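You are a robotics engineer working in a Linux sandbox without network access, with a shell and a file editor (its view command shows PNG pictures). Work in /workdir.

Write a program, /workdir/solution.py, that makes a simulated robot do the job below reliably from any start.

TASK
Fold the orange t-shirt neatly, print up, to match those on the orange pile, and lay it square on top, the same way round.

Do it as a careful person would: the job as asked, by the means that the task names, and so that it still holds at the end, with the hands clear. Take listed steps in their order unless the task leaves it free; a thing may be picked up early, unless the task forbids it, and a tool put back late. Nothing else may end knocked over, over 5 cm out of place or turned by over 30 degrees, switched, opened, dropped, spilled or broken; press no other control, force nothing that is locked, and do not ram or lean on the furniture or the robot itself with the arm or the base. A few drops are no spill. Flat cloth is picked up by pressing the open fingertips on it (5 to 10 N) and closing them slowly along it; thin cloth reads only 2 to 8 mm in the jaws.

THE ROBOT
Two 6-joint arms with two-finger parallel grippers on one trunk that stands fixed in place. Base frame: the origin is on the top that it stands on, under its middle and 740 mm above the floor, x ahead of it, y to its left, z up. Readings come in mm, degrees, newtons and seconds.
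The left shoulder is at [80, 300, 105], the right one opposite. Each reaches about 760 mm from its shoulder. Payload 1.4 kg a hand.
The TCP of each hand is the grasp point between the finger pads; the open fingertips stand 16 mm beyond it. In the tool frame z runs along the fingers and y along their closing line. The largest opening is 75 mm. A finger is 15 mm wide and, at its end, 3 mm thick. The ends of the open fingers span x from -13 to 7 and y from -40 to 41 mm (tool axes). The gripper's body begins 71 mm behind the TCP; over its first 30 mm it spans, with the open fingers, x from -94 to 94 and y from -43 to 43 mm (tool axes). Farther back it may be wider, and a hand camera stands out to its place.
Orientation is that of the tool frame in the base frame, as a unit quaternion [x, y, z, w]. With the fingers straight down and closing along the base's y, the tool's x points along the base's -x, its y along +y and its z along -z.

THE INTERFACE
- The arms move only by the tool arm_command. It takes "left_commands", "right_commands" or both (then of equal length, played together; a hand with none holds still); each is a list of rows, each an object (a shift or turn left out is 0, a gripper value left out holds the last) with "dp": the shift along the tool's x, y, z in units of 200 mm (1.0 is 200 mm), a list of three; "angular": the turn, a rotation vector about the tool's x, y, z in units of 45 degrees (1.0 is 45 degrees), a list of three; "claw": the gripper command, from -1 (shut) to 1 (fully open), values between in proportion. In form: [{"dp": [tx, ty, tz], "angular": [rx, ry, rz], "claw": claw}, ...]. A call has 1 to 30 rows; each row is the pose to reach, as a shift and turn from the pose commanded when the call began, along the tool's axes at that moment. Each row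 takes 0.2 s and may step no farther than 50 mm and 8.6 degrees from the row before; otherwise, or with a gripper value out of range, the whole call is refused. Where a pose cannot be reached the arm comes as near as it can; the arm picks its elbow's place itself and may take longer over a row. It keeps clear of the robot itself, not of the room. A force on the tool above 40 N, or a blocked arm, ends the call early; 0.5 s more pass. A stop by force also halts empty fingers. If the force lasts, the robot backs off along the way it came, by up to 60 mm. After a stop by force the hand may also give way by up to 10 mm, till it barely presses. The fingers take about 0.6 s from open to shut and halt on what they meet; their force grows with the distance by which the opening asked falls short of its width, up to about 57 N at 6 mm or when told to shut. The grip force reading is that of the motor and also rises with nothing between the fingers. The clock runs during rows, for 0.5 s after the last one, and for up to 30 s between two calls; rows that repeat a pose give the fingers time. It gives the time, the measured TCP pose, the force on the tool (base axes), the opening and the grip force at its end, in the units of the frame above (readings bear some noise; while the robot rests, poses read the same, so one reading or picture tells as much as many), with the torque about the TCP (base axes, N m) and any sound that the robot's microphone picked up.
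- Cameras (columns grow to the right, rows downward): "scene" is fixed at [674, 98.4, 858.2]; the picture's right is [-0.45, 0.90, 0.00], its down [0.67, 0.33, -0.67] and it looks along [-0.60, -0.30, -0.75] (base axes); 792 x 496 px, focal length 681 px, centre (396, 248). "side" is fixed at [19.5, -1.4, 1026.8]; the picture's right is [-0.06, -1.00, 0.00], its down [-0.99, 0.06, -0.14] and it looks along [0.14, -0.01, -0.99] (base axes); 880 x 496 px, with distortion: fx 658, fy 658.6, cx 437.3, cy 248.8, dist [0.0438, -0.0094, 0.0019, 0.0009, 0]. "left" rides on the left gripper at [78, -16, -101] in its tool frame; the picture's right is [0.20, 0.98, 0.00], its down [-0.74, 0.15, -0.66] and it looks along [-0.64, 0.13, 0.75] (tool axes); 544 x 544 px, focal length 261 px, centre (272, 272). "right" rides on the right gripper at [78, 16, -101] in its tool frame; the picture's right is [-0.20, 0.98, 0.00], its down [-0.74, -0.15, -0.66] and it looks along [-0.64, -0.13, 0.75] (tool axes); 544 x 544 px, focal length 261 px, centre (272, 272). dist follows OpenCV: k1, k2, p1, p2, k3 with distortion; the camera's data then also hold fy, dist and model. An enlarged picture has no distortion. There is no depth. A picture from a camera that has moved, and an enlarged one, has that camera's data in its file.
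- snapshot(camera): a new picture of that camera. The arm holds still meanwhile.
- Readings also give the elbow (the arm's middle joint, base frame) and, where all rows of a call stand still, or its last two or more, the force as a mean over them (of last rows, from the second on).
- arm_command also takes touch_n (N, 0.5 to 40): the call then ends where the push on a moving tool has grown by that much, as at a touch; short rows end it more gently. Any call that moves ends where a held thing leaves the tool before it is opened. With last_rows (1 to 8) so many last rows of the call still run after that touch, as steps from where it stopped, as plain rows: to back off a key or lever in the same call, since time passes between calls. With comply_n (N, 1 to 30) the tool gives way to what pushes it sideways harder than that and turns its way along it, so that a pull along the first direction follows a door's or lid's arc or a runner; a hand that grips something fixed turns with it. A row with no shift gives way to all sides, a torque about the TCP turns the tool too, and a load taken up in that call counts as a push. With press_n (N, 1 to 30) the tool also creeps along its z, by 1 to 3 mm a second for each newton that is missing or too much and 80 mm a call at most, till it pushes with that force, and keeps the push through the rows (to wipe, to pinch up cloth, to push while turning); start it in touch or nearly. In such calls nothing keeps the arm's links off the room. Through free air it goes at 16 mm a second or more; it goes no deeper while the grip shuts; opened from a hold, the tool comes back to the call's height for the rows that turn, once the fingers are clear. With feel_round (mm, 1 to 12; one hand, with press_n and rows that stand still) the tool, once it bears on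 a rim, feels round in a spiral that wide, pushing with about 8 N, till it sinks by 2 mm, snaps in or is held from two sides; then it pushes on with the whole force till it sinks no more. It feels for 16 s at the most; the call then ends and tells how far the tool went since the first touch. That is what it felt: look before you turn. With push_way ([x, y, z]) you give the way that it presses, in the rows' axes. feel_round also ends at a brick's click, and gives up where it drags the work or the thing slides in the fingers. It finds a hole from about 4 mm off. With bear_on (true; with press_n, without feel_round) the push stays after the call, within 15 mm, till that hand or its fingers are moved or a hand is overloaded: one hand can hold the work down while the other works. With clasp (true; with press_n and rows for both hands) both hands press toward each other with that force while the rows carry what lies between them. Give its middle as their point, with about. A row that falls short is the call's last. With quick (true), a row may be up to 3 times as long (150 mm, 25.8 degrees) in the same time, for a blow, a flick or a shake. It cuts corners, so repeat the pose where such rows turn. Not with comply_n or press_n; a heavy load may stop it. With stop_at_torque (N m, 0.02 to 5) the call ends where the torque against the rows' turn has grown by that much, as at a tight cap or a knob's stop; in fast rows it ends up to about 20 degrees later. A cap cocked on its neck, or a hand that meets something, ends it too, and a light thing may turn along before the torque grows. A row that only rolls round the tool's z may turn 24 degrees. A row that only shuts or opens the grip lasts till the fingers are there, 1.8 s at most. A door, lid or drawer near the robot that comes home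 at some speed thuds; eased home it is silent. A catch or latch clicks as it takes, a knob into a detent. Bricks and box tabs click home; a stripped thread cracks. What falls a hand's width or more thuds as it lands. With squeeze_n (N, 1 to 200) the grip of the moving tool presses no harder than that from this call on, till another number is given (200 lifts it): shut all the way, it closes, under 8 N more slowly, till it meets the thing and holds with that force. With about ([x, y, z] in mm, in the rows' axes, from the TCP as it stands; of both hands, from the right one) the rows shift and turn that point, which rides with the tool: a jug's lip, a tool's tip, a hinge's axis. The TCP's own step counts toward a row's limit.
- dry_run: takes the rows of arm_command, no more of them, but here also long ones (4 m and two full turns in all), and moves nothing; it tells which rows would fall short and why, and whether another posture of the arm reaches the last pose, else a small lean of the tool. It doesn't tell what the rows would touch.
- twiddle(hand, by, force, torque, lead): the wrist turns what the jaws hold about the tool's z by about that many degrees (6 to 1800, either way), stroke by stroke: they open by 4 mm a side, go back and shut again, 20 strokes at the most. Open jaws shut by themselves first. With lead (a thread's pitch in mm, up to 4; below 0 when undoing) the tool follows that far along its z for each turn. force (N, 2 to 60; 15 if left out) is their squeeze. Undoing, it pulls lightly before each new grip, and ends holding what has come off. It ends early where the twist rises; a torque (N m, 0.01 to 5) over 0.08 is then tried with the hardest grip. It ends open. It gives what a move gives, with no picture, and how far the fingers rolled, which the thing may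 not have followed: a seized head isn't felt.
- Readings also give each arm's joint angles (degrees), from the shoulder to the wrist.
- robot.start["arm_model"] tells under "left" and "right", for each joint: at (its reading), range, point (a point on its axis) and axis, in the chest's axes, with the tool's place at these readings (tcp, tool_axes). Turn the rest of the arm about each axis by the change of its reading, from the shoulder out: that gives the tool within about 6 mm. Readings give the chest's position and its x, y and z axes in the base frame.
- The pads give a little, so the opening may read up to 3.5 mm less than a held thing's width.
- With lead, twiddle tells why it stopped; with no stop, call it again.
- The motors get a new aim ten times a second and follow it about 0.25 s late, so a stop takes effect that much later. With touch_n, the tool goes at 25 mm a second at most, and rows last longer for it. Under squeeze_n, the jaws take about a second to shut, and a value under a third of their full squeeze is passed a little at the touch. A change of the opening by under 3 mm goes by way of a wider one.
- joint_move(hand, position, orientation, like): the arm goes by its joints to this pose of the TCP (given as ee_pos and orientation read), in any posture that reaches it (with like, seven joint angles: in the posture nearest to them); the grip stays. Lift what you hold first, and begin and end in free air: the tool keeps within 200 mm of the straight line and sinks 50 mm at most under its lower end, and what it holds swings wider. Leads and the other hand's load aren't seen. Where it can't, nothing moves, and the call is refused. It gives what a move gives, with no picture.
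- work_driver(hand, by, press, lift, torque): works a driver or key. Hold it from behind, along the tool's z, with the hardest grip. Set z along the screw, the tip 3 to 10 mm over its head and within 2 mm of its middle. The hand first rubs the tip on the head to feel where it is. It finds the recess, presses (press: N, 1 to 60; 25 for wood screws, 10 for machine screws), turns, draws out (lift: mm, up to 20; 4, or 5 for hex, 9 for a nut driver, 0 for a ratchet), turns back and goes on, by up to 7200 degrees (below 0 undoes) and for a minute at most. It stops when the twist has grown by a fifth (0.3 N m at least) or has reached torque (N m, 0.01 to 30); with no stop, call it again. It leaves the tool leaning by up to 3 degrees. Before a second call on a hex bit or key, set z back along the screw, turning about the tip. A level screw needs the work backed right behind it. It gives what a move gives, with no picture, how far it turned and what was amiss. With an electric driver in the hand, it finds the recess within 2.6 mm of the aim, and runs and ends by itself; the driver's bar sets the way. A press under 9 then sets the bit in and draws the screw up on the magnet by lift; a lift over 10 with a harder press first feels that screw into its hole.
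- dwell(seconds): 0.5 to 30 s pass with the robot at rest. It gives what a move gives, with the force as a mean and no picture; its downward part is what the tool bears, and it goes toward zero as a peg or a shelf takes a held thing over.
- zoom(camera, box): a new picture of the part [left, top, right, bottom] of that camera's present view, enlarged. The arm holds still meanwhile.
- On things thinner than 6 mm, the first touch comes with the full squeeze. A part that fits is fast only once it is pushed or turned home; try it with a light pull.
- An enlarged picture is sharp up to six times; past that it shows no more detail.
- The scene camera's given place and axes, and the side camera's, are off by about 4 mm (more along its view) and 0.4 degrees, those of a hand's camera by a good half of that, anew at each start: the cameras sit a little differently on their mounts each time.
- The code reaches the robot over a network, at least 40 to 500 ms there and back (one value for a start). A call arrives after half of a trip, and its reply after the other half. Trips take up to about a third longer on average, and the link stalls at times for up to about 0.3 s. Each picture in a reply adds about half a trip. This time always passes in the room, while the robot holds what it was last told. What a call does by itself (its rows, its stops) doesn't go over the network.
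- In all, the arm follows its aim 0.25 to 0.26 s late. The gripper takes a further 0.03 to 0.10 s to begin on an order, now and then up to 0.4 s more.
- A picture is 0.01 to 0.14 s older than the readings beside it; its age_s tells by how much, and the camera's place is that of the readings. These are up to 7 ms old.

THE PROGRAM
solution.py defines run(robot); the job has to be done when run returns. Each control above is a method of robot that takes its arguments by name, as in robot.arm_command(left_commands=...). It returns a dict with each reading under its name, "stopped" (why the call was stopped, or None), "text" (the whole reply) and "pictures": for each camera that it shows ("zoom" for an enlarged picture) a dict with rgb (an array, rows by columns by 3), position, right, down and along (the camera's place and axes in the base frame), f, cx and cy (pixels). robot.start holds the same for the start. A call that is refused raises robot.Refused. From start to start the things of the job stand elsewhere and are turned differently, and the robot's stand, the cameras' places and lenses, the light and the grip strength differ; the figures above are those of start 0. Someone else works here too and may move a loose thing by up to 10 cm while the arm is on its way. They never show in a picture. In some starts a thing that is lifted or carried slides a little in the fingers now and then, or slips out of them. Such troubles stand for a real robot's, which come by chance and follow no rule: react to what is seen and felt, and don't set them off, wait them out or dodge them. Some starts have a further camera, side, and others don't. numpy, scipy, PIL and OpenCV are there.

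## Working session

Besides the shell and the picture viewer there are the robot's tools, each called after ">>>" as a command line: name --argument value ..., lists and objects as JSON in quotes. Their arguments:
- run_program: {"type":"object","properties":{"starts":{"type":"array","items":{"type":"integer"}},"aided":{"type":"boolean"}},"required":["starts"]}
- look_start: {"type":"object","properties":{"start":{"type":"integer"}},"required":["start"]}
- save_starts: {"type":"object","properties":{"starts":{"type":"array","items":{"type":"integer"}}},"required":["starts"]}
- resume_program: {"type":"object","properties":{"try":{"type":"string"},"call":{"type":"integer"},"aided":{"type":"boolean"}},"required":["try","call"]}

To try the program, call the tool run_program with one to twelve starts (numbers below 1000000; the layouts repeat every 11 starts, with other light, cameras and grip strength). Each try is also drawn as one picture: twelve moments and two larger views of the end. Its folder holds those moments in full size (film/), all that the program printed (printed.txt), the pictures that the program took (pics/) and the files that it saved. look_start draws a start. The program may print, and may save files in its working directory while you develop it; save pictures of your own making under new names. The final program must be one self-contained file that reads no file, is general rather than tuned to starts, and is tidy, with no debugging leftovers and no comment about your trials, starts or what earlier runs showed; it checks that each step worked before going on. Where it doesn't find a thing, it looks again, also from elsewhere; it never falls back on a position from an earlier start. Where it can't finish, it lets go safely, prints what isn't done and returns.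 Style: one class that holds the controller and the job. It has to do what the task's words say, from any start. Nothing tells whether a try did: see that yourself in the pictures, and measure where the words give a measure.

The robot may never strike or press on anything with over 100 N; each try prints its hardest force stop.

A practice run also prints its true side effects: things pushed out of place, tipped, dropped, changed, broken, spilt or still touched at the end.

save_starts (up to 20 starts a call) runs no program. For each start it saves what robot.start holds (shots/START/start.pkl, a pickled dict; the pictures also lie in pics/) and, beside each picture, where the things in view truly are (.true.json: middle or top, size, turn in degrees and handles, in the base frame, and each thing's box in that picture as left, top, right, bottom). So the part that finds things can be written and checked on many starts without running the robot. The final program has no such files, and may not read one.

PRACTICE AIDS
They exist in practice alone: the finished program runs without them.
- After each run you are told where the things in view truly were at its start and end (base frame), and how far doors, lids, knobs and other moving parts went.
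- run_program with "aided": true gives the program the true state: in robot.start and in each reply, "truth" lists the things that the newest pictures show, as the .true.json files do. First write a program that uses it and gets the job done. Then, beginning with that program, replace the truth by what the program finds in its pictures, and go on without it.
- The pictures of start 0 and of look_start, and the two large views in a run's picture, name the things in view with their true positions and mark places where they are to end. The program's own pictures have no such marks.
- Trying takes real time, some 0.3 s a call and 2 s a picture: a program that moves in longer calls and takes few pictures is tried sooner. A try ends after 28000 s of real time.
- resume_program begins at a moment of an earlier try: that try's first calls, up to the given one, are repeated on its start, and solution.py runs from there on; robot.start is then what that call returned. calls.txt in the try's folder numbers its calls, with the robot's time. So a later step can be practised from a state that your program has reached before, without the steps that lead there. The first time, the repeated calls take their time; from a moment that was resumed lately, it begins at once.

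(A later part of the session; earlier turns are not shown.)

```bash
cd /workdir; ls; wc -l src/*.py; cat src/a_head.py src/b_motion.py
```

```text
dev
pics
runs
shots
solution.py
src
src_v1
src_v2
src_v3
src_v4
src_v5
src_v6
src_v7
src_v7b
src_v8
src_v9
start0
v
  137 src/a_head.py
  309 src/b_motion.py
  291 src/c_vision.py
  554 src/d_job.py
  110 src/z_dev.py
   97 src/z_exp.py
   15 src/z_push.py
 1513 total
"""Fold the orange t-shirt like those on its pile and lay it square on top.

Lengths are in mm and angles in degrees, in the robot's base frame.
"""
from contextlib import suppress
from itertools import product

import cv2
import numpy as np
from scipy import ndimage, optimize
from scipy.spatial.distance import cdist
from scipy.spatial.transform import Rotation, Slerp

HANDS = ('left', 'right')
SIDE = {'left': 1, 'right': -1}
OTHER = {'left': 'right', 'right': 'left'}
BASE = {hand: np.array([60., 300 * SIDE[hand], 105]) for hand in HANDS}
UP = np.array([0., 0, 1])
UPPER_ARM, FOREARM, WRIST, ELBOW_BEND = 264.1, 252.2, 74.2, 13.75
JOINT_LOW = np.array([-145, -84, 44, -85, -85, -115])
JOINT_HIGH = np.array([145, 114, 171, 85, 85, 115])
JAW = 45

# The top view: a map of the table with x upward and y to the left.
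CELL = 2.
MAP_X, MAP_Y = np.meshgrid(np.arange(680, -200, -CELL), np.arange(860, -860, -CELL), indexing='ij')

# Half the shirt's pattern, as (across from its middle, down from the top of the collar).
COLLAR, SHOULDER, SLEEVE_TIP, CUFF, ARMPIT, HEM = map(np.array, (
    (52., 0), (148., 45), (260., 135), (199., 218), (166., 196), (166., 474)))
PATTERN = np.array([(0, 13), (30, 10), COLLAR, (60, 12), SHOULDER, (206, 85),
                    SLEEVE_TIP, CUFF, ARMPIT, HEM, (0, HEM[1])])
FOLDED_WIDTH, FOLDED_LENGTH = 215., 244.
MIDDLE, SIDE_FOLD = 235., 105.  # Where it is folded: down from the collar, and across from its middle.
TWO_LAYERS, FOUR_LAYERS = 2.65, 3.9  # The least that the jaws read on them.

# The fingertips' ways in laying the shirt down, as (distance from where they end, height).
HALVING = [(240, 300), (240, 238), (175, 210), (110, 160), (50, 92), (0, 34)]
ASIDE = [(170, 385), (185, 350), (225, 305), (235, 262), (170, 200), (100, 135), (40, 72), (0, 24)]
STACKING = [(87, 385), (87, 358), (160, 270), (232, 190), (140, 150), (62, 108), (12, 52), (-2, 24)]

FLASK_DOWN, TEXT_DOWN = 163., 201.  # The print on the pattern: the blue in its flask, and its line of text.
FLASK = np.array([-73., 5])  # The blue of the print on a shirt of the pile, as (towards the collar, left).
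PILE_TOP, PACKET_TOP = 41., 72.


def wrap(angle, period=360):
    return (angle + period / 2) % period - period / 2


def unit(vector):
    return vector / max(np.linalg.norm(vector), 1e-9)


def heading(vector):
    return np.degrees(np.arctan2(vector[..., 1], vector[..., 0]))


def towards(angle):
    return np.stack([np.cos(np.radians(angle)), np.sin(np.radians(angle))], -1)


def resample(line, step):
    """Points at even steps along a polyline."""
    along = np.r_[0, np.cumsum(np.linalg.norm(np.diff(line, axis=0), axis=1))]
    at = np.arange(0, along[-1], step)
    return np.stack([np.interp(at, along, line[:, k]) for k in range(line.shape[1])], 1)


def tool_axes(yaw, lean):
    """Tool frames: fingers down, back of the hand to `yaw`, then tipped towards the vector `lean`."""
    yaw, lean = np.radians(yaw), np.radians(lean)
    tip = Rotation.from_rotvec(np.c_[lean[:, 1], -lean[:, 0], 0 * yaw])
    return (tip * Rotation.from_rotvec(yaw[:, None] * UP)).as_matrix() @ np.diag([-1., 1, -1])


def solve_arm(hand, at, axes):
    """For tool poses: whether the joints allow each, and balls (x, y, z, radius) that cover the arm."""
    def dot(a, b):
        return (a * b).sum(-1)

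    def on_tool(*point):
        return at + axes @ np.array(point, float)

    wrist = on_tool(-44, 0, -166)
    swing = heading(wrist - BASE[hand])
    out = np.c_[towards(swing), 0 * swing]
    across = np.cross(UP, out)
    fingers = axes[:, :, 2]
    pitch = np.arctan2(dot(fingers, out), -fingers[:, 2])
    front = out * np.cos(pitch)[:, None] + UP * np.sin(pitch)[:, None]
    knuckle = wrist + WRIST * np.cross(front, across)
    shoulder = BASE[hand] + 20 * out
    far, high = dot(knuckle - shoulder, out), (knuckle - shoulder)[:, 2]
    cosine = (far ** 2 + high ** 2 - UPPER_ARM ** 2 - FOREARM ** 2) / (2 * UPPER_ARM * FOREARM)
    bend = np.arccos(np.clip(cosine, -1, 1))
    lift = np.arctan2(far, high) - np.arctan2(FOREARM * np.sin(bend), UPPER_ARM + FOREARM * np.cos(bend))
    roll = np.arctan2(dot(np.cross(-front, axes[:, :, 0]), fingers), dot(-front, axes[:, :, 0]))
    joints = np.c_[swing, np.degrees(lift), np.degrees(bend) + ELBOW_BEND,
                   wrap(180 - np.degrees(pitch + lift + bend) - ELBOW_BEND),
                   np.degrees(np.arcsin(np.clip(dot(fingers, across), -1, 1))), np.degrees(roll)]
    allowed = ((joints > JOINT_LOW) & (joints < JOINT_HIGH)).all(1)
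    elbow = shoulder + UPPER_ARM * (out * np.sin(lift)[:, None] + UP * np.cos(lift)[:, None])
    parts = [(shoulder, elbow, 5, 42), (elbow, knuckle, 6, 42), (wrist, wrist + 75 * front, 2, 35),
             (wrist, on_tool(-44, 0, -105), 2, 36),
             (on_tool(-75, -28, -80), on_tool(-75, 28, -80), 2, 22),
             (on_tool(-10, -28, -65), on_tool(-10, 28, -65), 2, 22),
             (on_tool(25, 0, -110), on_tool(80, -16 * SIDE[hand], -101), 2, 20),
             (on_tool(-12, 0, -25), on_tool(-3, 0, 5), 2, 18)]
    balls = [np.c_[a + (b - a) * k, np.full(len(at), radius)]
             for a, b, count, radius in parts for k in np.linspace(0, 1, count)]
    return allowed, np.stack(balls, 1)


def arm_gaps(left, right):
    """The gap between the arms for each pairing of their postures, given as balls."""
    gaps = cdist(left[..., :3].reshape(-1, 3), right[..., :3].reshape(-1, 3))
    gaps -= left[..., 3].reshape(-1, 1)
    gaps -= right[..., 3].ravel()
    return gaps.reshape(left.shape[:2] + right.shape[:2]).min((1, 3))


class ShirtFolder:
    """The arms' controller, the cameras' reading and the job."""

    def __init__(self, robot):
        self.robot = robot
        self.state = robot.start
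        self.cameras = [name for name in ('side', 'scene') if name in robot.start['pictures']]
        self.sent, self.aim = {}, {hand: np.full(7, 75.) for hand in HANDS}
        self.adopt_readings()
        self.wall = self.edge = self.limit = np.inf
        self.hem_side = self.pile_side = -1
        self.rest_joints = {hand: robot.start[hand + '_joint angles'] for hand in HANDS}
        self.home = self.pile = None
        self.top, self.offset, self.unsure = PILE_TOP, np.zeros(3), False  # The pile's height; its top print's pose on it.

    # ------------------------------------------------------------------ moving

    def pose(self, hand):
        return (np.array(self.state[hand + '_ee_pos'], float),
                Rotation.from_quat(self.state[hand + '_orientation']).as_matrix())

    def free(self, hand, at, axes):
        """Which tool poses are in reach and clear of the wall, the table, the camera pole and the arm itself."""
        allowed, balls = solve_arm(hand, at, axes)
        x, y, z, radius = np.moveaxis(balls, -1, 0)
        foot = np.sqrt((x - BASE[hand][0]) ** 2 + (y - BASE[hand][1]) ** 2 + np.maximum(z - 150, 0) ** 2) - radius
        camera = np.linalg.norm(balls[:, :5, :3] - balls[:, -3:-2, :3], axis=2) - radius[:, :5] - radius[:, -3:-2]
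        return (allowed & ((x + radius).max(1) < self.wall - 14) & ((np.hypot(x, y) - radius).min(1) > 32)
                & (foot[:, -8:].min(1) > 64) & (camera.min(1) > 20)
                & ((z - radius)[:, :-2].min(1) > np.minimum(at[:, 2] - 10, 12)))

    def postures(self, hand, aims):
        """Tool frames for aims (x, y, z, yaw, lean x, lean y), each tipped no more than it must be."""
        tips = np.r_[np.arange(0, 130, 1.5), np.arange(-1.5, -40, -1.5)]
        every = np.repeat(aims, len(tips), 0)
        lean = every[:, 4:6] + np.tile(tips, len(aims))[:, None] * towards(heading(every[:, :3] - BASE[hand]))
        axes = tool_axes(every[:, 3], lean)
        good = self.free(hand, every[:, :3], axes).reshape(len(aims), -1)
        if not good.any(1).all():
            raise RuntimeError(f'the {hand} hand cannot reach {np.round(aims[np.argmin(good.any(1))])}')
        least = np.argmin(np.where(good, np.abs(tips), np.inf), 1)
        return axes.reshape(len(aims), -1, 3, 3)[np.arange(len(aims)), least]

    def plan(self, legs, step=48, turn=8.3, floor=-np.inf):
        """Poses, row by row, for straight legs. A leg gives each hand its new at, yaw, lean or jaw.

        Under `floor` a hand only presses, and keeps the posture that it has there.
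        """
        hands = [hand for hand in HANDS if any(hand in leg for leg in legs)]
        aim = {hand: self.aim[hand] for hand in hands}
        path = {hand: [(*self.sent[hand], 0)] for hand in hands}
        knots = np.linspace(0, 1, 13)
        for leg in legs:
            lines, cost = {}, np.zeros(len(knots) - 1)
            for hand in hands:
                goal, end = leg.get(hand, {}), aim[hand].copy()
                end[:3] = goal.get('at', end[:3] + goal.get('by', 0))
                end[3] = goal.get('yaw', end[3])
                end[4:6] = goal.get('lean', end[4:6])
                end[6] = goal.get('jaw', end[6])
                aims = aim[hand] + knots[:, None] * (end - aim[hand])
                cost = np.maximum(cost, np.linalg.norm(aims[1, :3] - aims[0, :3]) / leg.get('step', step))
                aims[:, 2] = np.maximum(aims[:, 2], floor)
                frames = Rotation.from_matrix([path[hand][-1][1], *self.postures(hand, aims[1:])])
                cost = np.maximum(cost, np.degrees((frames[:-1].inv() * frames[1:]).magnitude()) / turn)
                lines[hand] = aim[hand], end, Slerp(knots, frames)
                aim[hand] = end
            spent = np.r_[0, np.cumsum(cost + 1e-6)]
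            count = max(int(np.ceil(spent[-1] - 1e-3)), leg.get('rows', 1))
            for share in np.interp(np.arange(1, count + 1) / count * spent[-1], spent, knots):
                for hand, (begin, end, frames) in lines.items():
                    now = begin + share * (end - begin)
                    path[hand].append((now[:3], frames(share).as_matrix(), now[6] if leg.get('slowly') else end[6]))
        return {hand: rows[1:] for hand, rows in path.items()}, aim

    def commands(self, path):
        """Poses as rows relative to the poses last commanded."""
        rows = {}
        for hand, poses in path.items():
            at, axes = self.sent[hand]
            rows[hand + '_commands'] = [
                {'dp': (axes.T @ (to - at) / 200).tolist(),
                 'angular': (np.degrees(Rotation.from_matrix(axes.T @ frame).as_rotvec()) / 45).tolist(),
                 'claw': float(jaw / 37.5 - 1)} for to, frame, jaw in poses]
        return rows

    def move(self, *legs, quick=False, floor=-np.inf):
        """Play the legs; raises RuntimeError where the arms did not get to the end."""
        path, aim = self.plan(legs, 140, 25) if quick else self.plan(legs, floor=floor)
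        for first in range(0, len(next(iter(path.values()))), 30):
            part = {hand: poses[first:first + 30] for hand, poses in path.items()}
            self.state = self.robot.arm_command(**self.commands(part), **({'quick': True} if quick else {}))
            self.sent.update({hand: poses[-1][:2] for hand, poses in part.items()})
            lag = max(np.linalg.norm(self.lag(hand)) for hand in part)
            if self.state['stopped'] or 'out of reach' in self.state['text'] or lag > 60:
                self.adopt_readings(part)
                raise RuntimeError(f"a move ended early ({self.state['stopped'] or 'it fell short'})")
        self.aim.update(aim)

    def lag(self, hand):
        """How far the soft arm has stayed behind its command."""
        return self.sent[hand][0] - self.pose(hand)[0]

    def adopt_readings(self, hands=HANDS):
        """Take the measured poses for the commanded ones, as after a stop."""
        for hand in hands:
            at, axes = self.sent[hand] = self.pose(hand)
            lean = np.degrees(np.arccos(np.clip(-axes[2, 2], -1, 1))) * unit(axes[:2, 2])
            back = tool_axes(np.zeros(1), lean[None])[0].T @ axes[:, 0]
            outward = self.outward(hand, at)
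            yaw = outward + wrap(-heading(back) - outward)
            self.aim[hand] = np.r_[at, yaw, lean, self.aim[hand][6]]

    def passable(self, *legs):
        """Whether the arms could play these legs without meeting each other."""
        try:
            path, _ = self.plan(legs)
        except RuntimeError:
            return False
        rows = len(next(iter(path.values())))
        some = np.unique(np.linspace(0, rows - 1, 30).round().astype(int))
        path = {hand: [poses[k] for k in some] for hand, poses in path.items()}
        poses = ([self.sent[hand]] + path.get(hand, [self.sent[hand]] * len(some)) for hand in HANDS)
        gaps = np.diag(arm_gaps(*(solve_arm(hand, *(np.array([pose[k] for pose in rows]) for k in (0, 1)))[1]
                                  for hand, rows in zip(HANDS, poses))))
        return (gaps.min() > min(gaps[0], gaps[-1], 45) - 12
                and 'short' not in self.robot.dry_run(**self.commands(path))['text'])

    @staticmethod
    def outward(hand, at):
        return heading(np.asarray(at[:2]) - BASE[hand][:2])

    @staticmethod
    def ahead(at):
        """The place, or one before it from where a hand gets round its own foot."""
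        return np.maximum(at, [240, -np.inf, 0])

    def resting(self, hand):
        """A place from where the arm hides little of the table."""
        at = [320, 345 * SIDE[hand], 360]
        return {'at': at, 'yaw': self.outward(hand, at), 'lean': 0, 'jaw': JAW}

    def swing(self, hand, goal):
        """Take one hand round its own foot to a goal, at the greater of the two heights."""
        here, there = self.aim[hand], np.r_[goal['at'], goal['yaw'], np.zeros(2) + goal['lean']]
        half = (here[:6] + there) / 2
        out = half[:2] - BASE[hand][:2]
        via = np.r_[BASE[hand][:2] + max(np.linalg.norm(out), 270) * unit(out), max(here[2], there[2])]
        self.move({hand: {'at': via, 'yaw': self.rolled(hand, via, half[3]), 'lean': half[4:]}}, {hand: goal})

    def travel(self, *legs):
        """Play the legs with the hands together or in turn, whichever keeps them apart; false where neither does."""
        in_turn = [[{hand: leg[hand]} for leg in legs] for hand in legs[0]]
        orders = (in_turn, in_turn[::-1])
        for way in (legs, *(sum(order, []) for order in orders), *(sum(zip(*order), ()) for order in orders)):
            if self.passable(*way):
                self.move(*way)
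                return True
        return False

    def release(self, hands=HANDS, rest=True):
        """Open the fingers, draw them up out of the cloth and go to rest."""
        self.move({**{hand: {'by': UP, 'jaw': JAW} for hand in hands}, 'rows': 3}, {hand: {'by': 55 * UP} for hand in hands})
        legs = [{hand: {'at': self.ahead(self.aim[hand][:3] + 50 * UP)} for hand in hands}]
        if rest:
            ways = {hand: [max(self.aim[hand][0], 270), max(SIDE[hand] * self.aim[hand][1], 130) * SIDE[hand], 280]
                    for hand in hands}
            legs += [{hand: {'at': at, 'yaw': self.rolled(hand, at, self.aim[hand][3], 90), 'lean': 0} for hand, at in ways.items()},
                     {hand: self.resting(hand) for hand in hands}]
        if not self.travel(*legs) or rest and max(np.linalg.norm(self.lag(hand)) for hand in hands) > 15:
            self.recover()

    def recover(self):
        """Set down what is held, open both hands and bring them to rest by their joints."""
        def attempt(*legs):
            with suppress(RuntimeError, self.robot.Refused):
                self.move(*legs)

        holding = [hand for hand in HANDS if self.holds(hand) and self.aim[hand][2] > 150]
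        if holding:
            attempt(*({hand: {'at': [320, 120 * SIDE[hand], z], 'yaw': -35 * SIDE[hand], 'lean': 0} for hand in holding}
                      for z in (max(self.aim[hand][2] for hand in holding), 130)))
        waiting = sorted(HANDS, key=lambda hand: -SIDE[hand] * self.aim[hand][1])
        for back in (0, 50, 100):
            for hand in waiting:
                self.aim[hand][6] = JAW
                self.state = self.robot.arm_command(**self.commands({hand: [(*self.sent[hand], JAW)] * 3}))
                aside = back * np.r_[unit(np.array(self.resting(hand)['at'][:2]) - self.aim[hand][:2]), 0]
                attempt({hand: {'by': aside + max(200 - self.aim[hand][2], 0) * UP}})
            waiting = [hand for hand in waiting if not self.swing_home(hand)]
        if waiting:
            raise RuntimeError('an arm is stuck')

    def swing_home(self, hand):
        """Bring a hand to rest by its joints; false where it did not get there."""
        rest = self.resting(hand)
        aim = np.r_[rest['at'], rest['yaw'], 0, 0, JAW]
        axes = self.postures(hand, aim[None])[0]
        try:
            self.state = self.robot.joint_move(hand=hand, position=rest['at'], like=self.rest_joints[hand],
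                                               orientation=Rotation.from_matrix(axes).as_quat().tolist())
        except self.robot.Refused:
            return False
        self.aim[hand], self.sent[hand] = aim, (aim[:3], axes)
        if np.linalg.norm(self.lag(hand)) > 30:
            self.adopt_readings([hand])
            return False
        return True

    # ---------------------------------------------------------------- pinching

    def pinch_poses(self, hand, spot, inward, height=0, play=25, jaw=JAW, backs=(180, 0)):
        """Ways to set both fingertips at `spot`, closing across the direction `inward`, as (cost, goal)."""
        back, skew, tip = (grid.ravel() for grid in np.meshgrid(
            backs, play * np.arange(-2.4, 2.5, .4), np.arange(-25, 41, 5.), indexing='ij'))
        outward = self.outward(hand, spot)
        yaw = outward + wrap(inward + back + skew - outward)
        lean = tip[:, None] * towards(yaw)
        axes = tool_axes(yaw, lean)
        at = np.r_[spot, height] - 16 * axes[:, :, 2] * [1, 1, 0]
        good = self.free(hand, at + 5 * UP, axes) & self.free(hand, at + 85 * UP, axes) & (np.abs(yaw - outward) < 110)
        cost = (skew / play) ** 2 + (tip / 25) ** 2 + ((yaw - outward) / 110) ** 2
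        return [(cost[k], {'at': at[k] + 70 * UP, 'yaw': yaw[k], 'lean': lean[k], 'jaw': jaw}) for k in np.flatnonzero(good)]

    def best_pair(self, ways, drops=(0,)):
        """From the hands' (cost, goal) lists, the cheapest goals that keep the arms apart: (cost, goals)."""
        ways = {hand: sorted(options, key=lambda way: way[0])[:150] for hand, options in ways.items()}
        if not all(ways.values()):
            return np.inf, None

        def balls(hand, drop):
            if hand not in ways:
                return solve_arm(hand, *(part[None] for part in self.sent[hand]))[1]
            at, yaw, lean = (np.array([goal[key] for _, goal in ways[hand]]) for key in ('at', 'yaw', 'lean'))
            return solve_arm(hand, at - drop * UP, tool_axes(yaw, lean))[1]

        gaps = np.min([arm_gaps(balls('left', drop), balls('right', drop)) for drop in drops], 0)
        costs = np.add.outer(*([cost for cost, _ in ways.get(hand, [(0, None)])] for hand in HANDS))
        costs = costs + np.exp((48 - gaps) / 12)
        best = np.unravel_index(np.argmin(costs), costs.shape)
        return costs[best], {hand: ways[hand][k][1] for hand, k in zip(HANDS, best) if hand in ways}

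    def keep_apart(self, stops):
        """Legs through stops of {hand: (place of the pinch, yaw)}, with the hands turned and tipped to stay apart."""
        change = np.array(list(product((-10, 0, 10), *[(-21, -12, -5, 0, 5, 12, 21)] * 2)))
        last, legs = {hand: np.r_[0, self.aim[hand][4:6]] for hand in HANDS}, []
        for stop in stops:
            ways = {}
            for hand, (tip, yaw) in stop.items():
                new = last[hand] + change
                axes = tool_axes(yaw + new[:, 0], new[:, 1:])
                at = tip - 12 * axes[:, :, 2]
                cost = (change ** 2).sum(1) / 900 + (new ** 2) @ [1 / 400, 1 / 3600, 1 / 3600]
                ways[hand] = [(cost[k], {'at': at[k], 'yaw': yaw + new[k, 0], 'lean': new[k, 1:]})
                              for k in np.flatnonzero(self.free(hand, at, axes))]
            goals = self.best_pair(ways)[1]
            if not goals:
                raise RuntimeError('the arms cannot pass each other')
            last = {hand: np.r_[goal['yaw'] - stop[hand][1], goal['lean']] for hand, goal in goals.items()}
            legs.append(goals)
        return legs

    def hover(self, goals):
        """Bring open hands to their goals from above, or from farther apart; false where there is no way."""
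        middle = np.mean([goal['at'] for goal in goals.values()], 0)
        ways = [{hand: self.ahead(goal['at'] + 40 * UP) for hand, goal in goals.items()}]
        ways += [{hand: goal['at'] + up * UP + apart * unit(goal['at'] - middle) for hand, goal in goals.items()}
                 for up, apart in ((40, 0), (30, 25), (80, 25), (80, 60))]
        return any(self.travel({hand: {**goal, 'at': way[hand]} for hand, goal in goals.items()}, goals) for way in ways)

    def pinch(self, goals, height=0, lift=45):
        """From their goals, press the open fingertips on the cloth, close them slowly along it and lift a little."""
        depths = {hand: min((np.sum((goal['at'] - BASE[hand])[:2] ** 2) + 230 ** 2) / 1e4, 38) for hand, goal in goals.items()}

        def above(rise, pressing, **more):
            return {hand: {'at': np.r_[goal['at'][:2], height + 20 + rise - pressing * depths[hand]], **more}
                    for hand, goal in goals.items()}

        lifting = {**above(0, 1, jaw=0), 'rows': 3}, above(5, 0), {**above(lift, 0), 'step': 30}
        try:
            self.move(above(8, 0), {**above(2, 1), 'step': 15}, above(1.6, 1),
                      {**above(.6, 1, jaw=0), 'rows': 5, 'slowly': True}, *lifting, floor=height + 16)
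        except RuntimeError:
            if 'held thing' not in (self.state['stopped'] or ''):
                raise
            self.move(*lifting, floor=height + 16)

    def holds(self, hand):
        return self.aim[hand][6] < 10 and self.state[hand + '_grip_width'] > .8

    def pinch_any(self, *choices, height=0, lift=45, least=0, view=None, **options):
        """Pinch by the best of some choices of {hand: (spot, inward)}; gives {hand: its error of aim}, or None.

        With a view of the shirt, each hand corrects its aim by its own camera.
        A hand whose jaws read under `least` has missed the lower layers and pinches again.
        """
        found = []
        for grips in choices:
            cost, goals = self.best_pair({hand: self.pinch_poses(hand, *grip, height, **options)
                                          for hand, grip in grips.items()}, (-15, 65))
            found.append((cost, cost - sum(SIDE[hand] * spot[1] for hand, (spot, _) in grips.items()) / 100, goals, grips))
        for cost, _, goals, grips in sorted(found, key=lambda way: way[1]):
            if cost < 30 and self.hover(goals):
                errors = {hand: self.aim_error(hand, view, spot) if view else np.zeros(2) for hand, (spot, _) in grips.items()}
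                goals = {hand: {**goal, 'at': goal['at'] - np.r_[errors[hand], 0]} for hand, goal in goals.items()}
                self.pinch(goals, height, lift)
                for wider in (10, 20, 30):
                    thin = {hand: goal for hand, goal in goals.items() if self.state[hand + '_grip_width'] < least}
                    if thin:
                        self.move({hand: {'by': (10 - lift) * UP} for hand in thin},
                                  {**{hand: {'jaw': min(goal['jaw'] + wider, 75)} for hand, goal in thin.items()}, 'rows': 3},
                                  {hand: {'at': goal['at']} for hand, goal in thin.items()})
                        self.pinch(thin, height, lift)
                if all(map(self.holds, goals)):
                    return errors
                self.release(list(goals))
                break
        return None

    def rolled(self, hand, at, yaw, most=103):
        """The yaw nearest to the one asked that the wrist allows here."""
        outward = self.outward(hand, at)
        return np.clip(yaw, outward - most, outward + most)
```

```bash
cd /workdir; cat src/c_vision.py
```

```text
    # ----------------------------------------------------------------- looking

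    @staticmethod
    def project(picture, points):
        """Column, row and depth of base-frame points in a picture."""
        ray = points - np.asarray(picture['position'])
        depth = ray @ np.asarray(picture['along'])
        x, y = (ray @ np.asarray(picture[axis]) / np.maximum(depth, 1) for axis in ('right', 'down'))
        if picture.get('dist') is not None:
            k1, k2, p1, p2, k3 = picture['dist']
            r = np.minimum(x * x + y * y, 3)
            gain = 1 + k1 * r + k2 * r ** 2 + k3 * r ** 3
            x, y = (x * gain + 2 * p1 * x * y + p2 * (r + 2 * x * x),
                    y * gain + p1 * (r + 2 * y * y) + 2 * p2 * x * y)
        return picture['cx'] + picture['f'] * x, picture['cy'] + picture.get('fy', picture['f']) * y, depth

    @staticmethod
    def orange(rgb):
        shade = np.log(cv2.GaussianBlur(rgb.astype('f4'), (0, 0), .7) + 4)
        return (shade[..., 0] - shade[..., 1] > .33) & (shade[..., 1] - shade[..., 2] > .3)

    def top_view(self, picture, height):
        """A picture laid on the map at a height: what is orange, what is in sight, and its colours."""
        rgb = np.ascontiguousarray(picture['rgb'])
        arms = [solve_arm(hand, *(part[None] for part in self.pose(hand)))[1][0] for hand in HANDS]
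        posts = [np.c_[np.linspace([x, y, 0], [x, y, top], 40), np.full(40, radius)]
                 for x, y, top, radius in ((0, 0, 950, 18), (60, 300, 105, 36), (60, -300, 105, 36))]
        balls = np.vstack(arms + posts)
        hidden = np.zeros(rgb.shape[:2], 'u1')
        for column, row, depth, radius in zip(*self.project(picture, balls[:, :3]), balls[:, 3]):
            if depth > 60 and max(abs(column), abs(row)) < 5000:
                cv2.circle(hidden, (int(column), int(row)), int((radius + 14) * picture['f'] / depth), 1, -1)
        cloth = self.orange(rgb)
        column, row, depth = self.project(picture, np.dstack([MAP_X, MAP_Y, np.full_like(MAP_X, height)]))

        def onto_map(image):
            return cv2.remap(image, column.astype('f4') - .5, row.astype('f4') - .5, cv2.INTER_LINEAR)

        seen = (onto_map(((hidden == 0) | ndimage.binary_fill_holes(cloth)).astype('f4')) > .9) & (depth > 0)
        return (onto_map(cloth.astype('f4')) > .5) & seen, seen, onto_map(rgb)

    def snapshot(self, camera):
        return self.robot.snapshot(camera=camera)['pictures'][camera]

    def look(self, height=5):
        """The shirt as the fixed cameras see it: its mask, outline, print, and where the table is in sight."""
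        cloth, seen = np.zeros((2,) + MAP_X.shape, bool)
        rgb = np.zeros(MAP_X.shape + (3,), 'u1')
        for camera in self.cameras:
            orange, visible, colours = self.top_view(self.snapshot(camera), height)
            new = visible & ~seen
            cloth[new], rgb[new] = orange[new], colours[new]
            seen |= visible
        cloth &= (np.abs(MAP_Y) < 380) & (self.beyond(self.pile, np.dstack([MAP_X, MAP_Y])) > 22)
        labels, count = ndimage.label(ndimage.binary_fill_holes(ndimage.binary_closing(cloth, iterations=2)))
        if not count:
            raise RuntimeError('the shirt is not in sight')
        mask = labels == 1 + np.argmax(np.bincount(labels.ravel())[1:])
        border = max(cv2.findContours(mask.astype('u1'), cv2.RETR_EXTERNAL, cv2.CHAIN_APPROX_NONE)[0], key=len)[:, 0]
        border = np.c_[MAP_X[border[:, 1], 0], MAP_Y[0, border[:, 0]]]
        outline = resample(ndimage.gaussian_filter1d(border, 1.2, axis=0, mode='wrap'), 4)
        printed = ndimage.binary_erosion(mask, iterations=4) & ~cloth & seen & (rgb[..., 2] > 1.8 * np.median(rgb[cloth][:, 2]))
        return {'mask': mask, 'seen': seen, 'rgb': rgb, 'outline': outline, 'print': printed,
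                'points': np.c_[MAP_X[mask], MAP_Y[mask]], 'height': height,
                'outside': CELL * (ndimage.distance_transform_edt(~mask) - ndimage.distance_transform_edt(mask))}

    def rim(self, picture, height, spot, radius):
        """Points near a spot where a picture shows the cloth's edge against the table."""
        cloth, _, rgb = self.top_view(picture, height)
        near = cloth & (np.hypot(MAP_X - spot[0], MAP_Y - spot[1]) < radius)
        if near.any():
            table = ndimage.binary_opening(~cloth & (rgb.min(2) > .45 * np.median(rgb[near][:, 0])), iterations=3)
            near &= ndimage.binary_dilation(table, iterations=2)
        return np.c_[MAP_X[near], MAP_Y[near]]

    def register(self, rim, view, bulge=0):
        """The small shift that lays points of the cloth's edge on its outline in a view."""
        rim = rim[np.abs(self.sample(view['outside'], rim)) < 32]
        if len(rim) < 25:
            return np.zeros(2)
        return optimize.least_squares(
            lambda shift: np.r_[self.sample(view['outside'], rim + shift) - bulge + CELL, shift, shift],
            [1., 1], loss='soft_l1', f_scale=4, diff_step=.05).x

    def aim_error(self, hand, view, spot):
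        """How far a hand lies from where it reads, by where its camera sees the shirt's outline near a spot."""
        picture = self.snapshot(hand)
        ray = picture['position'] - np.r_[spot, view['height']]
        bulge = view['height'] * (np.linalg.norm(ray) / ray[2] - 1)  # A round edge seen aslant seems wider.
        return self.register(self.rim(picture, view['height'], spot, 90), view, bulge)

    def survey_table(self):
        """Find how far the table goes, and whether a wall or a drop ends it."""
        found = []
        for camera in self.cameras:
            orange, seen, rgb = self.top_view(self.snapshot(camera), 0)
            shade = np.ma.array(np.log(rgb.mean(2) + 4), mask=orange | ~seen | (np.abs(MAP_Y) > 300))
            change = np.abs(shade[:-4] - shade[2:-2]) + np.abs(shade[4:] - shade[2:-2])
            strength = np.ma.median(change, 1).filled(0) * (change.count(1) > 40) * (MAP_X[2:-2, 0] > 380)
            row = np.argmax(strength) + 2
            if strength.max() > .09 and row > 6:
                beyond, before = np.ma.median(shade[max(row - 20, 0):row - 3]), np.ma.median(shade[row + 30:row + 50])
                found.append((MAP_X[row, 0], bool(beyond - before < -.5)))
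        self.edge, drop = found[0] if found else (540., False)
        self.wall = np.inf if drop else self.edge
        self.limit = self.edge - (12 if drop else 56)

    @staticmethod
    def sample(image, points, order=1):
        """Values of a map at table points."""
        cells = [(MAP_X[0, 0] - points[..., 0]) / CELL, (MAP_Y[0, 0] - points[..., 1]) / CELL]
        return ndimage.map_coordinates(image.astype('f4'), cells, order=order, mode='nearest')

    @staticmethod
    def match(outline, shape, usable):
        """Where a piece of the pattern fits the outline best: the error, and a function that places its points."""
        chain = resample(shape, 4)
        centre = chain.mean(0)
        best = (np.inf,)
        for direction in (1, -1):
            index = (np.arange(len(outline))[:, None] + direction * np.arange(len(chain))) % len(outline)
            pieces = outline[index] @ [1, 1j]
            middle = pieces.mean(1, keepdims=True)
            flip = np.array([1, 1j * direction])
            model = (chain - centre) @ flip
            turn = np.exp(1j * np.angle((pieces - middle) @ model.conj()))[:, None]
            error = np.sqrt(np.mean(np.abs(pieces - middle - turn * model) ** 2, 1))
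            error += 1e3 * (1 - usable[index].mean(1))
            k = np.argmin(error)
            if error[k] < best[0]:
                best = error[k], middle[k, 0], turn[k, 0], flip
        error, middle, turn, flip = best

        def place(point):
            z = middle + turn * ((point - centre) @ flip)
            return np.array([z.real, z.imag])

        return error, place

    @staticmethod
    def bends(outline, span=6):
        """How sharply the outline turns at each point; corners are positive, notches negative."""
        ahead, behind = np.roll(outline, -span, 0) - outline, outline - np.roll(outline, span, 0)
        return wrap(heading(ahead) - heading(behind))

    def corner_near(self, view, spot, within=30):
        """The sharpest corner of the outline near a spot, or the spot itself."""
        outline = view['outline']
        distance = np.linalg.norm(outline - spot, axis=1)
        score = np.where(distance < within, self.bends(outline) - distance / 2, -np.inf)
        return outline[np.argmax(score)] if score.max() > 25 else spot

    def grip_at(self, view, tip, depth=18):
        """A grip on a tip of the cloth: (spot, direction into the cloth), kept on the table and off the wall."""
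        points = view['points']
        distance = np.linalg.norm(points - tip, axis=1)
        inward = unit(points[distance < distance.min() + 45].mean(0) - tip)
        spot = tip + depth * inward
        spot[0] = min(spot[0], self.limit)
        return spot, heading(inward)

    def find_sleeve(self, view):
        """A sleeve that lies free on the far side: its tip and where that puts the other shoulder, or None."""
        outline, best = view['outline'], (7.5, None)
        for opening, underarm, splay in product((1, .8, .62), (1, .4), (60, 90, 120)):
            cuff = SLEEVE_TIP + opening * (CUFF - SLEEVE_TIP)
            armpit = cuff + underarm * (ARMPIT - CUFF)
            shape = np.array([(SHOULDER + PATTERN[5]) / 2, PATTERN[5], SLEEVE_TIP, cuff, armpit,
                              armpit + 55 * towards(splay)])
            error, place = self.match(outline, shape, outline[:, 0] > 190)
            error += (1 - opening) * 2 + (1 - underarm) * 2 + abs(splay - 90) / 50
            if error < best[0]:
                best = error, (self.corner_near(view, place(SLEEVE_TIP)), place(SHOULDER * [-1, 1]))
        return best[1]

    def find_corner(self, view, ends):
        """A free corner from which a straight edge, as long as a hem, runs to one of the held ends: (corner, hand)."""
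        outline, found = view['outline'], []
        bends = self.bends(outline, 8)
        peaks = (bends > 55) & (bends == ndimage.maximum_filter1d(bends, 15, mode='wrap'))
        for k, (hand, end), way in product(np.flatnonzero(peaks), ends.items(), (1, -1)):
            corner = self.corner_near(view, outline[k], 15)
            edge = outline[(k + way * np.arange(4, 42)) % len(outline)] - corner
            along = unit(end - corner)
            stray = np.abs(edge @ [-along[1], along[0]]).mean()
            length = np.linalg.norm(end - corner)
            if corner[0] > end[0] + 90 and 170 < length < 350 and edge[-1] @ along > 130 and stray < 22:
                found.append((stray - length / 10, corner, hand))
        return min(found, key=lambda one: one[0])[1:] if found else None

    def find_hem(self, view):
        """Both hem corners, where the hem lies free at its full length."""
        best = (np.inf,)
        for half in (HEM[0], HEM[0] - 12):
            shape = np.array([[half, 360], [half, HEM[1]], [-half, HEM[1]], [-half, 360]])
            error, place = self.match(view['outline'], shape, view['outline'][:, 0] > 190)
            if error < best[0]:
                best = error, place(shape[1]), place(shape[2])
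        return [self.corner_near(view, corner) for corner in best[1:]] if best[0] < 13 else None

    @staticmethod
    def blue(rgb):
        red, green, blue = np.moveaxis(rgb.astype(float), -1, 0)
        return (blue > 1.15 * red) & (blue > 1.08 * green)

    def find_flask(self, view):
        """The middle of the blue in the print, or None where the print does not show."""
        found = view['print'] & self.blue(view['rgb'])
        return np.array([MAP_X[found].mean(), MAP_Y[found].mean()]) if found.sum() > 100 else None

    def read_lie(self, view, down):
        """The lie of a shirt with its hem roughly towards `down`, by its flask and the line of text under that."""
        flask = self.find_flask(view)
        if flask is None:
            raise RuntimeError('the print does not show')
        turns = down + np.arange(-25, 25, .25)
        below = (np.c_[MAP_X[view['print']], MAP_Y[view['print']]] - flask) @ towards(turns).T
        down = turns[np.argmax(np.exp(-((FLASK_DOWN + below - TEXT_DOWN) / 7) ** 2).sum(0))]
        return np.r_[flask - FLASK_DOWN * towards(down), down]

    def read_print(self, picture, near, top):
        """The printed flask nearest to a place: the middle of its blue, the heading of its neck, and the cloth around.

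        The heading is None where the neck is hidden, and all is None where no print shows.
        """
        cloth, _, rgb = self.top_view(picture, top)
        labels, _ = ndimage.label(self.blue(rgb))
        found = []
        for label in 1 + np.flatnonzero(np.bincount(labels.ravel())[1:] > 300 / CELL ** 2):
            flask = np.array([MAP_X[labels == label].mean(), MAP_Y[labels == label].mean()])
            distance = np.hypot(MAP_X - flask[0], MAP_Y - flask[1])
            if cloth[distance < 65].mean() > .3 and np.linalg.norm(flask - near) < 260:
                found.append((flask, distance))
        if not found:
            return None, None, None
        flask, distance = min(found, key=lambda one: np.linalg.norm(one[0] - near))
        around = cloth & (distance < 80)

        def part_at(mask, where):
            labels, _ = ndimage.label(mask)
            return labels == 1 + np.argmax(np.bincount(labels[where], minlength=2)[1:])

        ink = part_at(~cloth & (distance < 75) & (rgb[..., 2] > 1.8 * np.median(rgb[around][:, 2])), distance < 12)
        neck = ink & (distance > 50)
        neck = np.c_[MAP_X[neck], MAP_Y[neck]] - flask
        collar = None
        if len(neck) > 40:
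            alike = np.abs(wrap(heading(neck)[:, None] - heading(neck))) < 20
            collar = heading(neck[alike[np.argmax(alike.sum(1))]].mean(0))
        redness = np.log(rgb[..., 0] + 4.) - np.log(rgb[..., 1] + 4.)
        cloth &= redness > .68 * np.median(redness[around])
        cloth = part_at(ndimage.binary_opening(ndimage.binary_fill_holes(
            ndimage.binary_closing(cloth, iterations=3)), iterations=2), around)
        return flask, collar, np.c_[MAP_X[cloth], MAP_Y[cloth]]

    def on_table(self, lie, points):
        """Pattern points on the table, for a shirt with its collar at lie[:2] and its hem towards lie[2]."""
        points = np.asarray(points, float)
        return lie[:2] + points[..., :1] * towards(lie[2] - 90) + points[..., 1:] * towards(lie[2])

    def in_pattern(self, lie, points):
        """Table points as (across, down) of a shirt that lies so."""
        return (points - lie[:2]) @ (self.on_table(lie, np.eye(2)) - lie[:2]).T

    def fit_pattern(self, view, down):
        """Fit the pattern to a shirt with its hem roughly towards `down`.

        Gives the lie, how much the shirt is shorter than the pattern, and the misfit of the body and of the sleeves.
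        """
        rim = resample(np.vstack([PATTERN[::-1] * [-1, 1], PATTERN[1:]]), 6)
        distance = view['outside']
        clear = ndimage.binary_erosion(view['seen'], iterations=4) & (MAP_X < self.edge - 8)
        sleeve = (np.abs(rim[:, 0]) > 150) & (rim[:, 1] < 235)
        lie = np.array([0., 0, down])
        across, along = self.in_pattern(lie, view['points']).T
        side = np.percentile(across[along > along.max() - 180], 98)
        fit = np.r_[self.on_table(lie, [side - HEM[0], along.max() - HEM[1] + 10]), down, 10]

        def laid(fit):
            return self.on_table(fit, rim - np.outer(rim[:, 1] > 260, [0, fit[3]]))

        for scale in (30, 12, 5):
            used = self.sample(clear, laid(fit), 0) > 0
            if used.sum() < 60:
                return fit[:3], 0, np.inf, np.inf
            fit = optimize.least_squares(
                lambda fit: np.r_[self.sample(distance, laid(fit)[used]) * np.where(sleeve[used], .4, 1), fit[3] / 8],
                fit, loss='cauchy', f_scale=scale, x_scale=[1, 1, .2, 1]).x
        error = np.abs(self.sample(distance, laid(fit)))
        return fit[:3], fit[3], np.percentile(error[used & ~sleeve], 95), np.percentile(np.r_[0, error[used & sleeve]], 90)
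```

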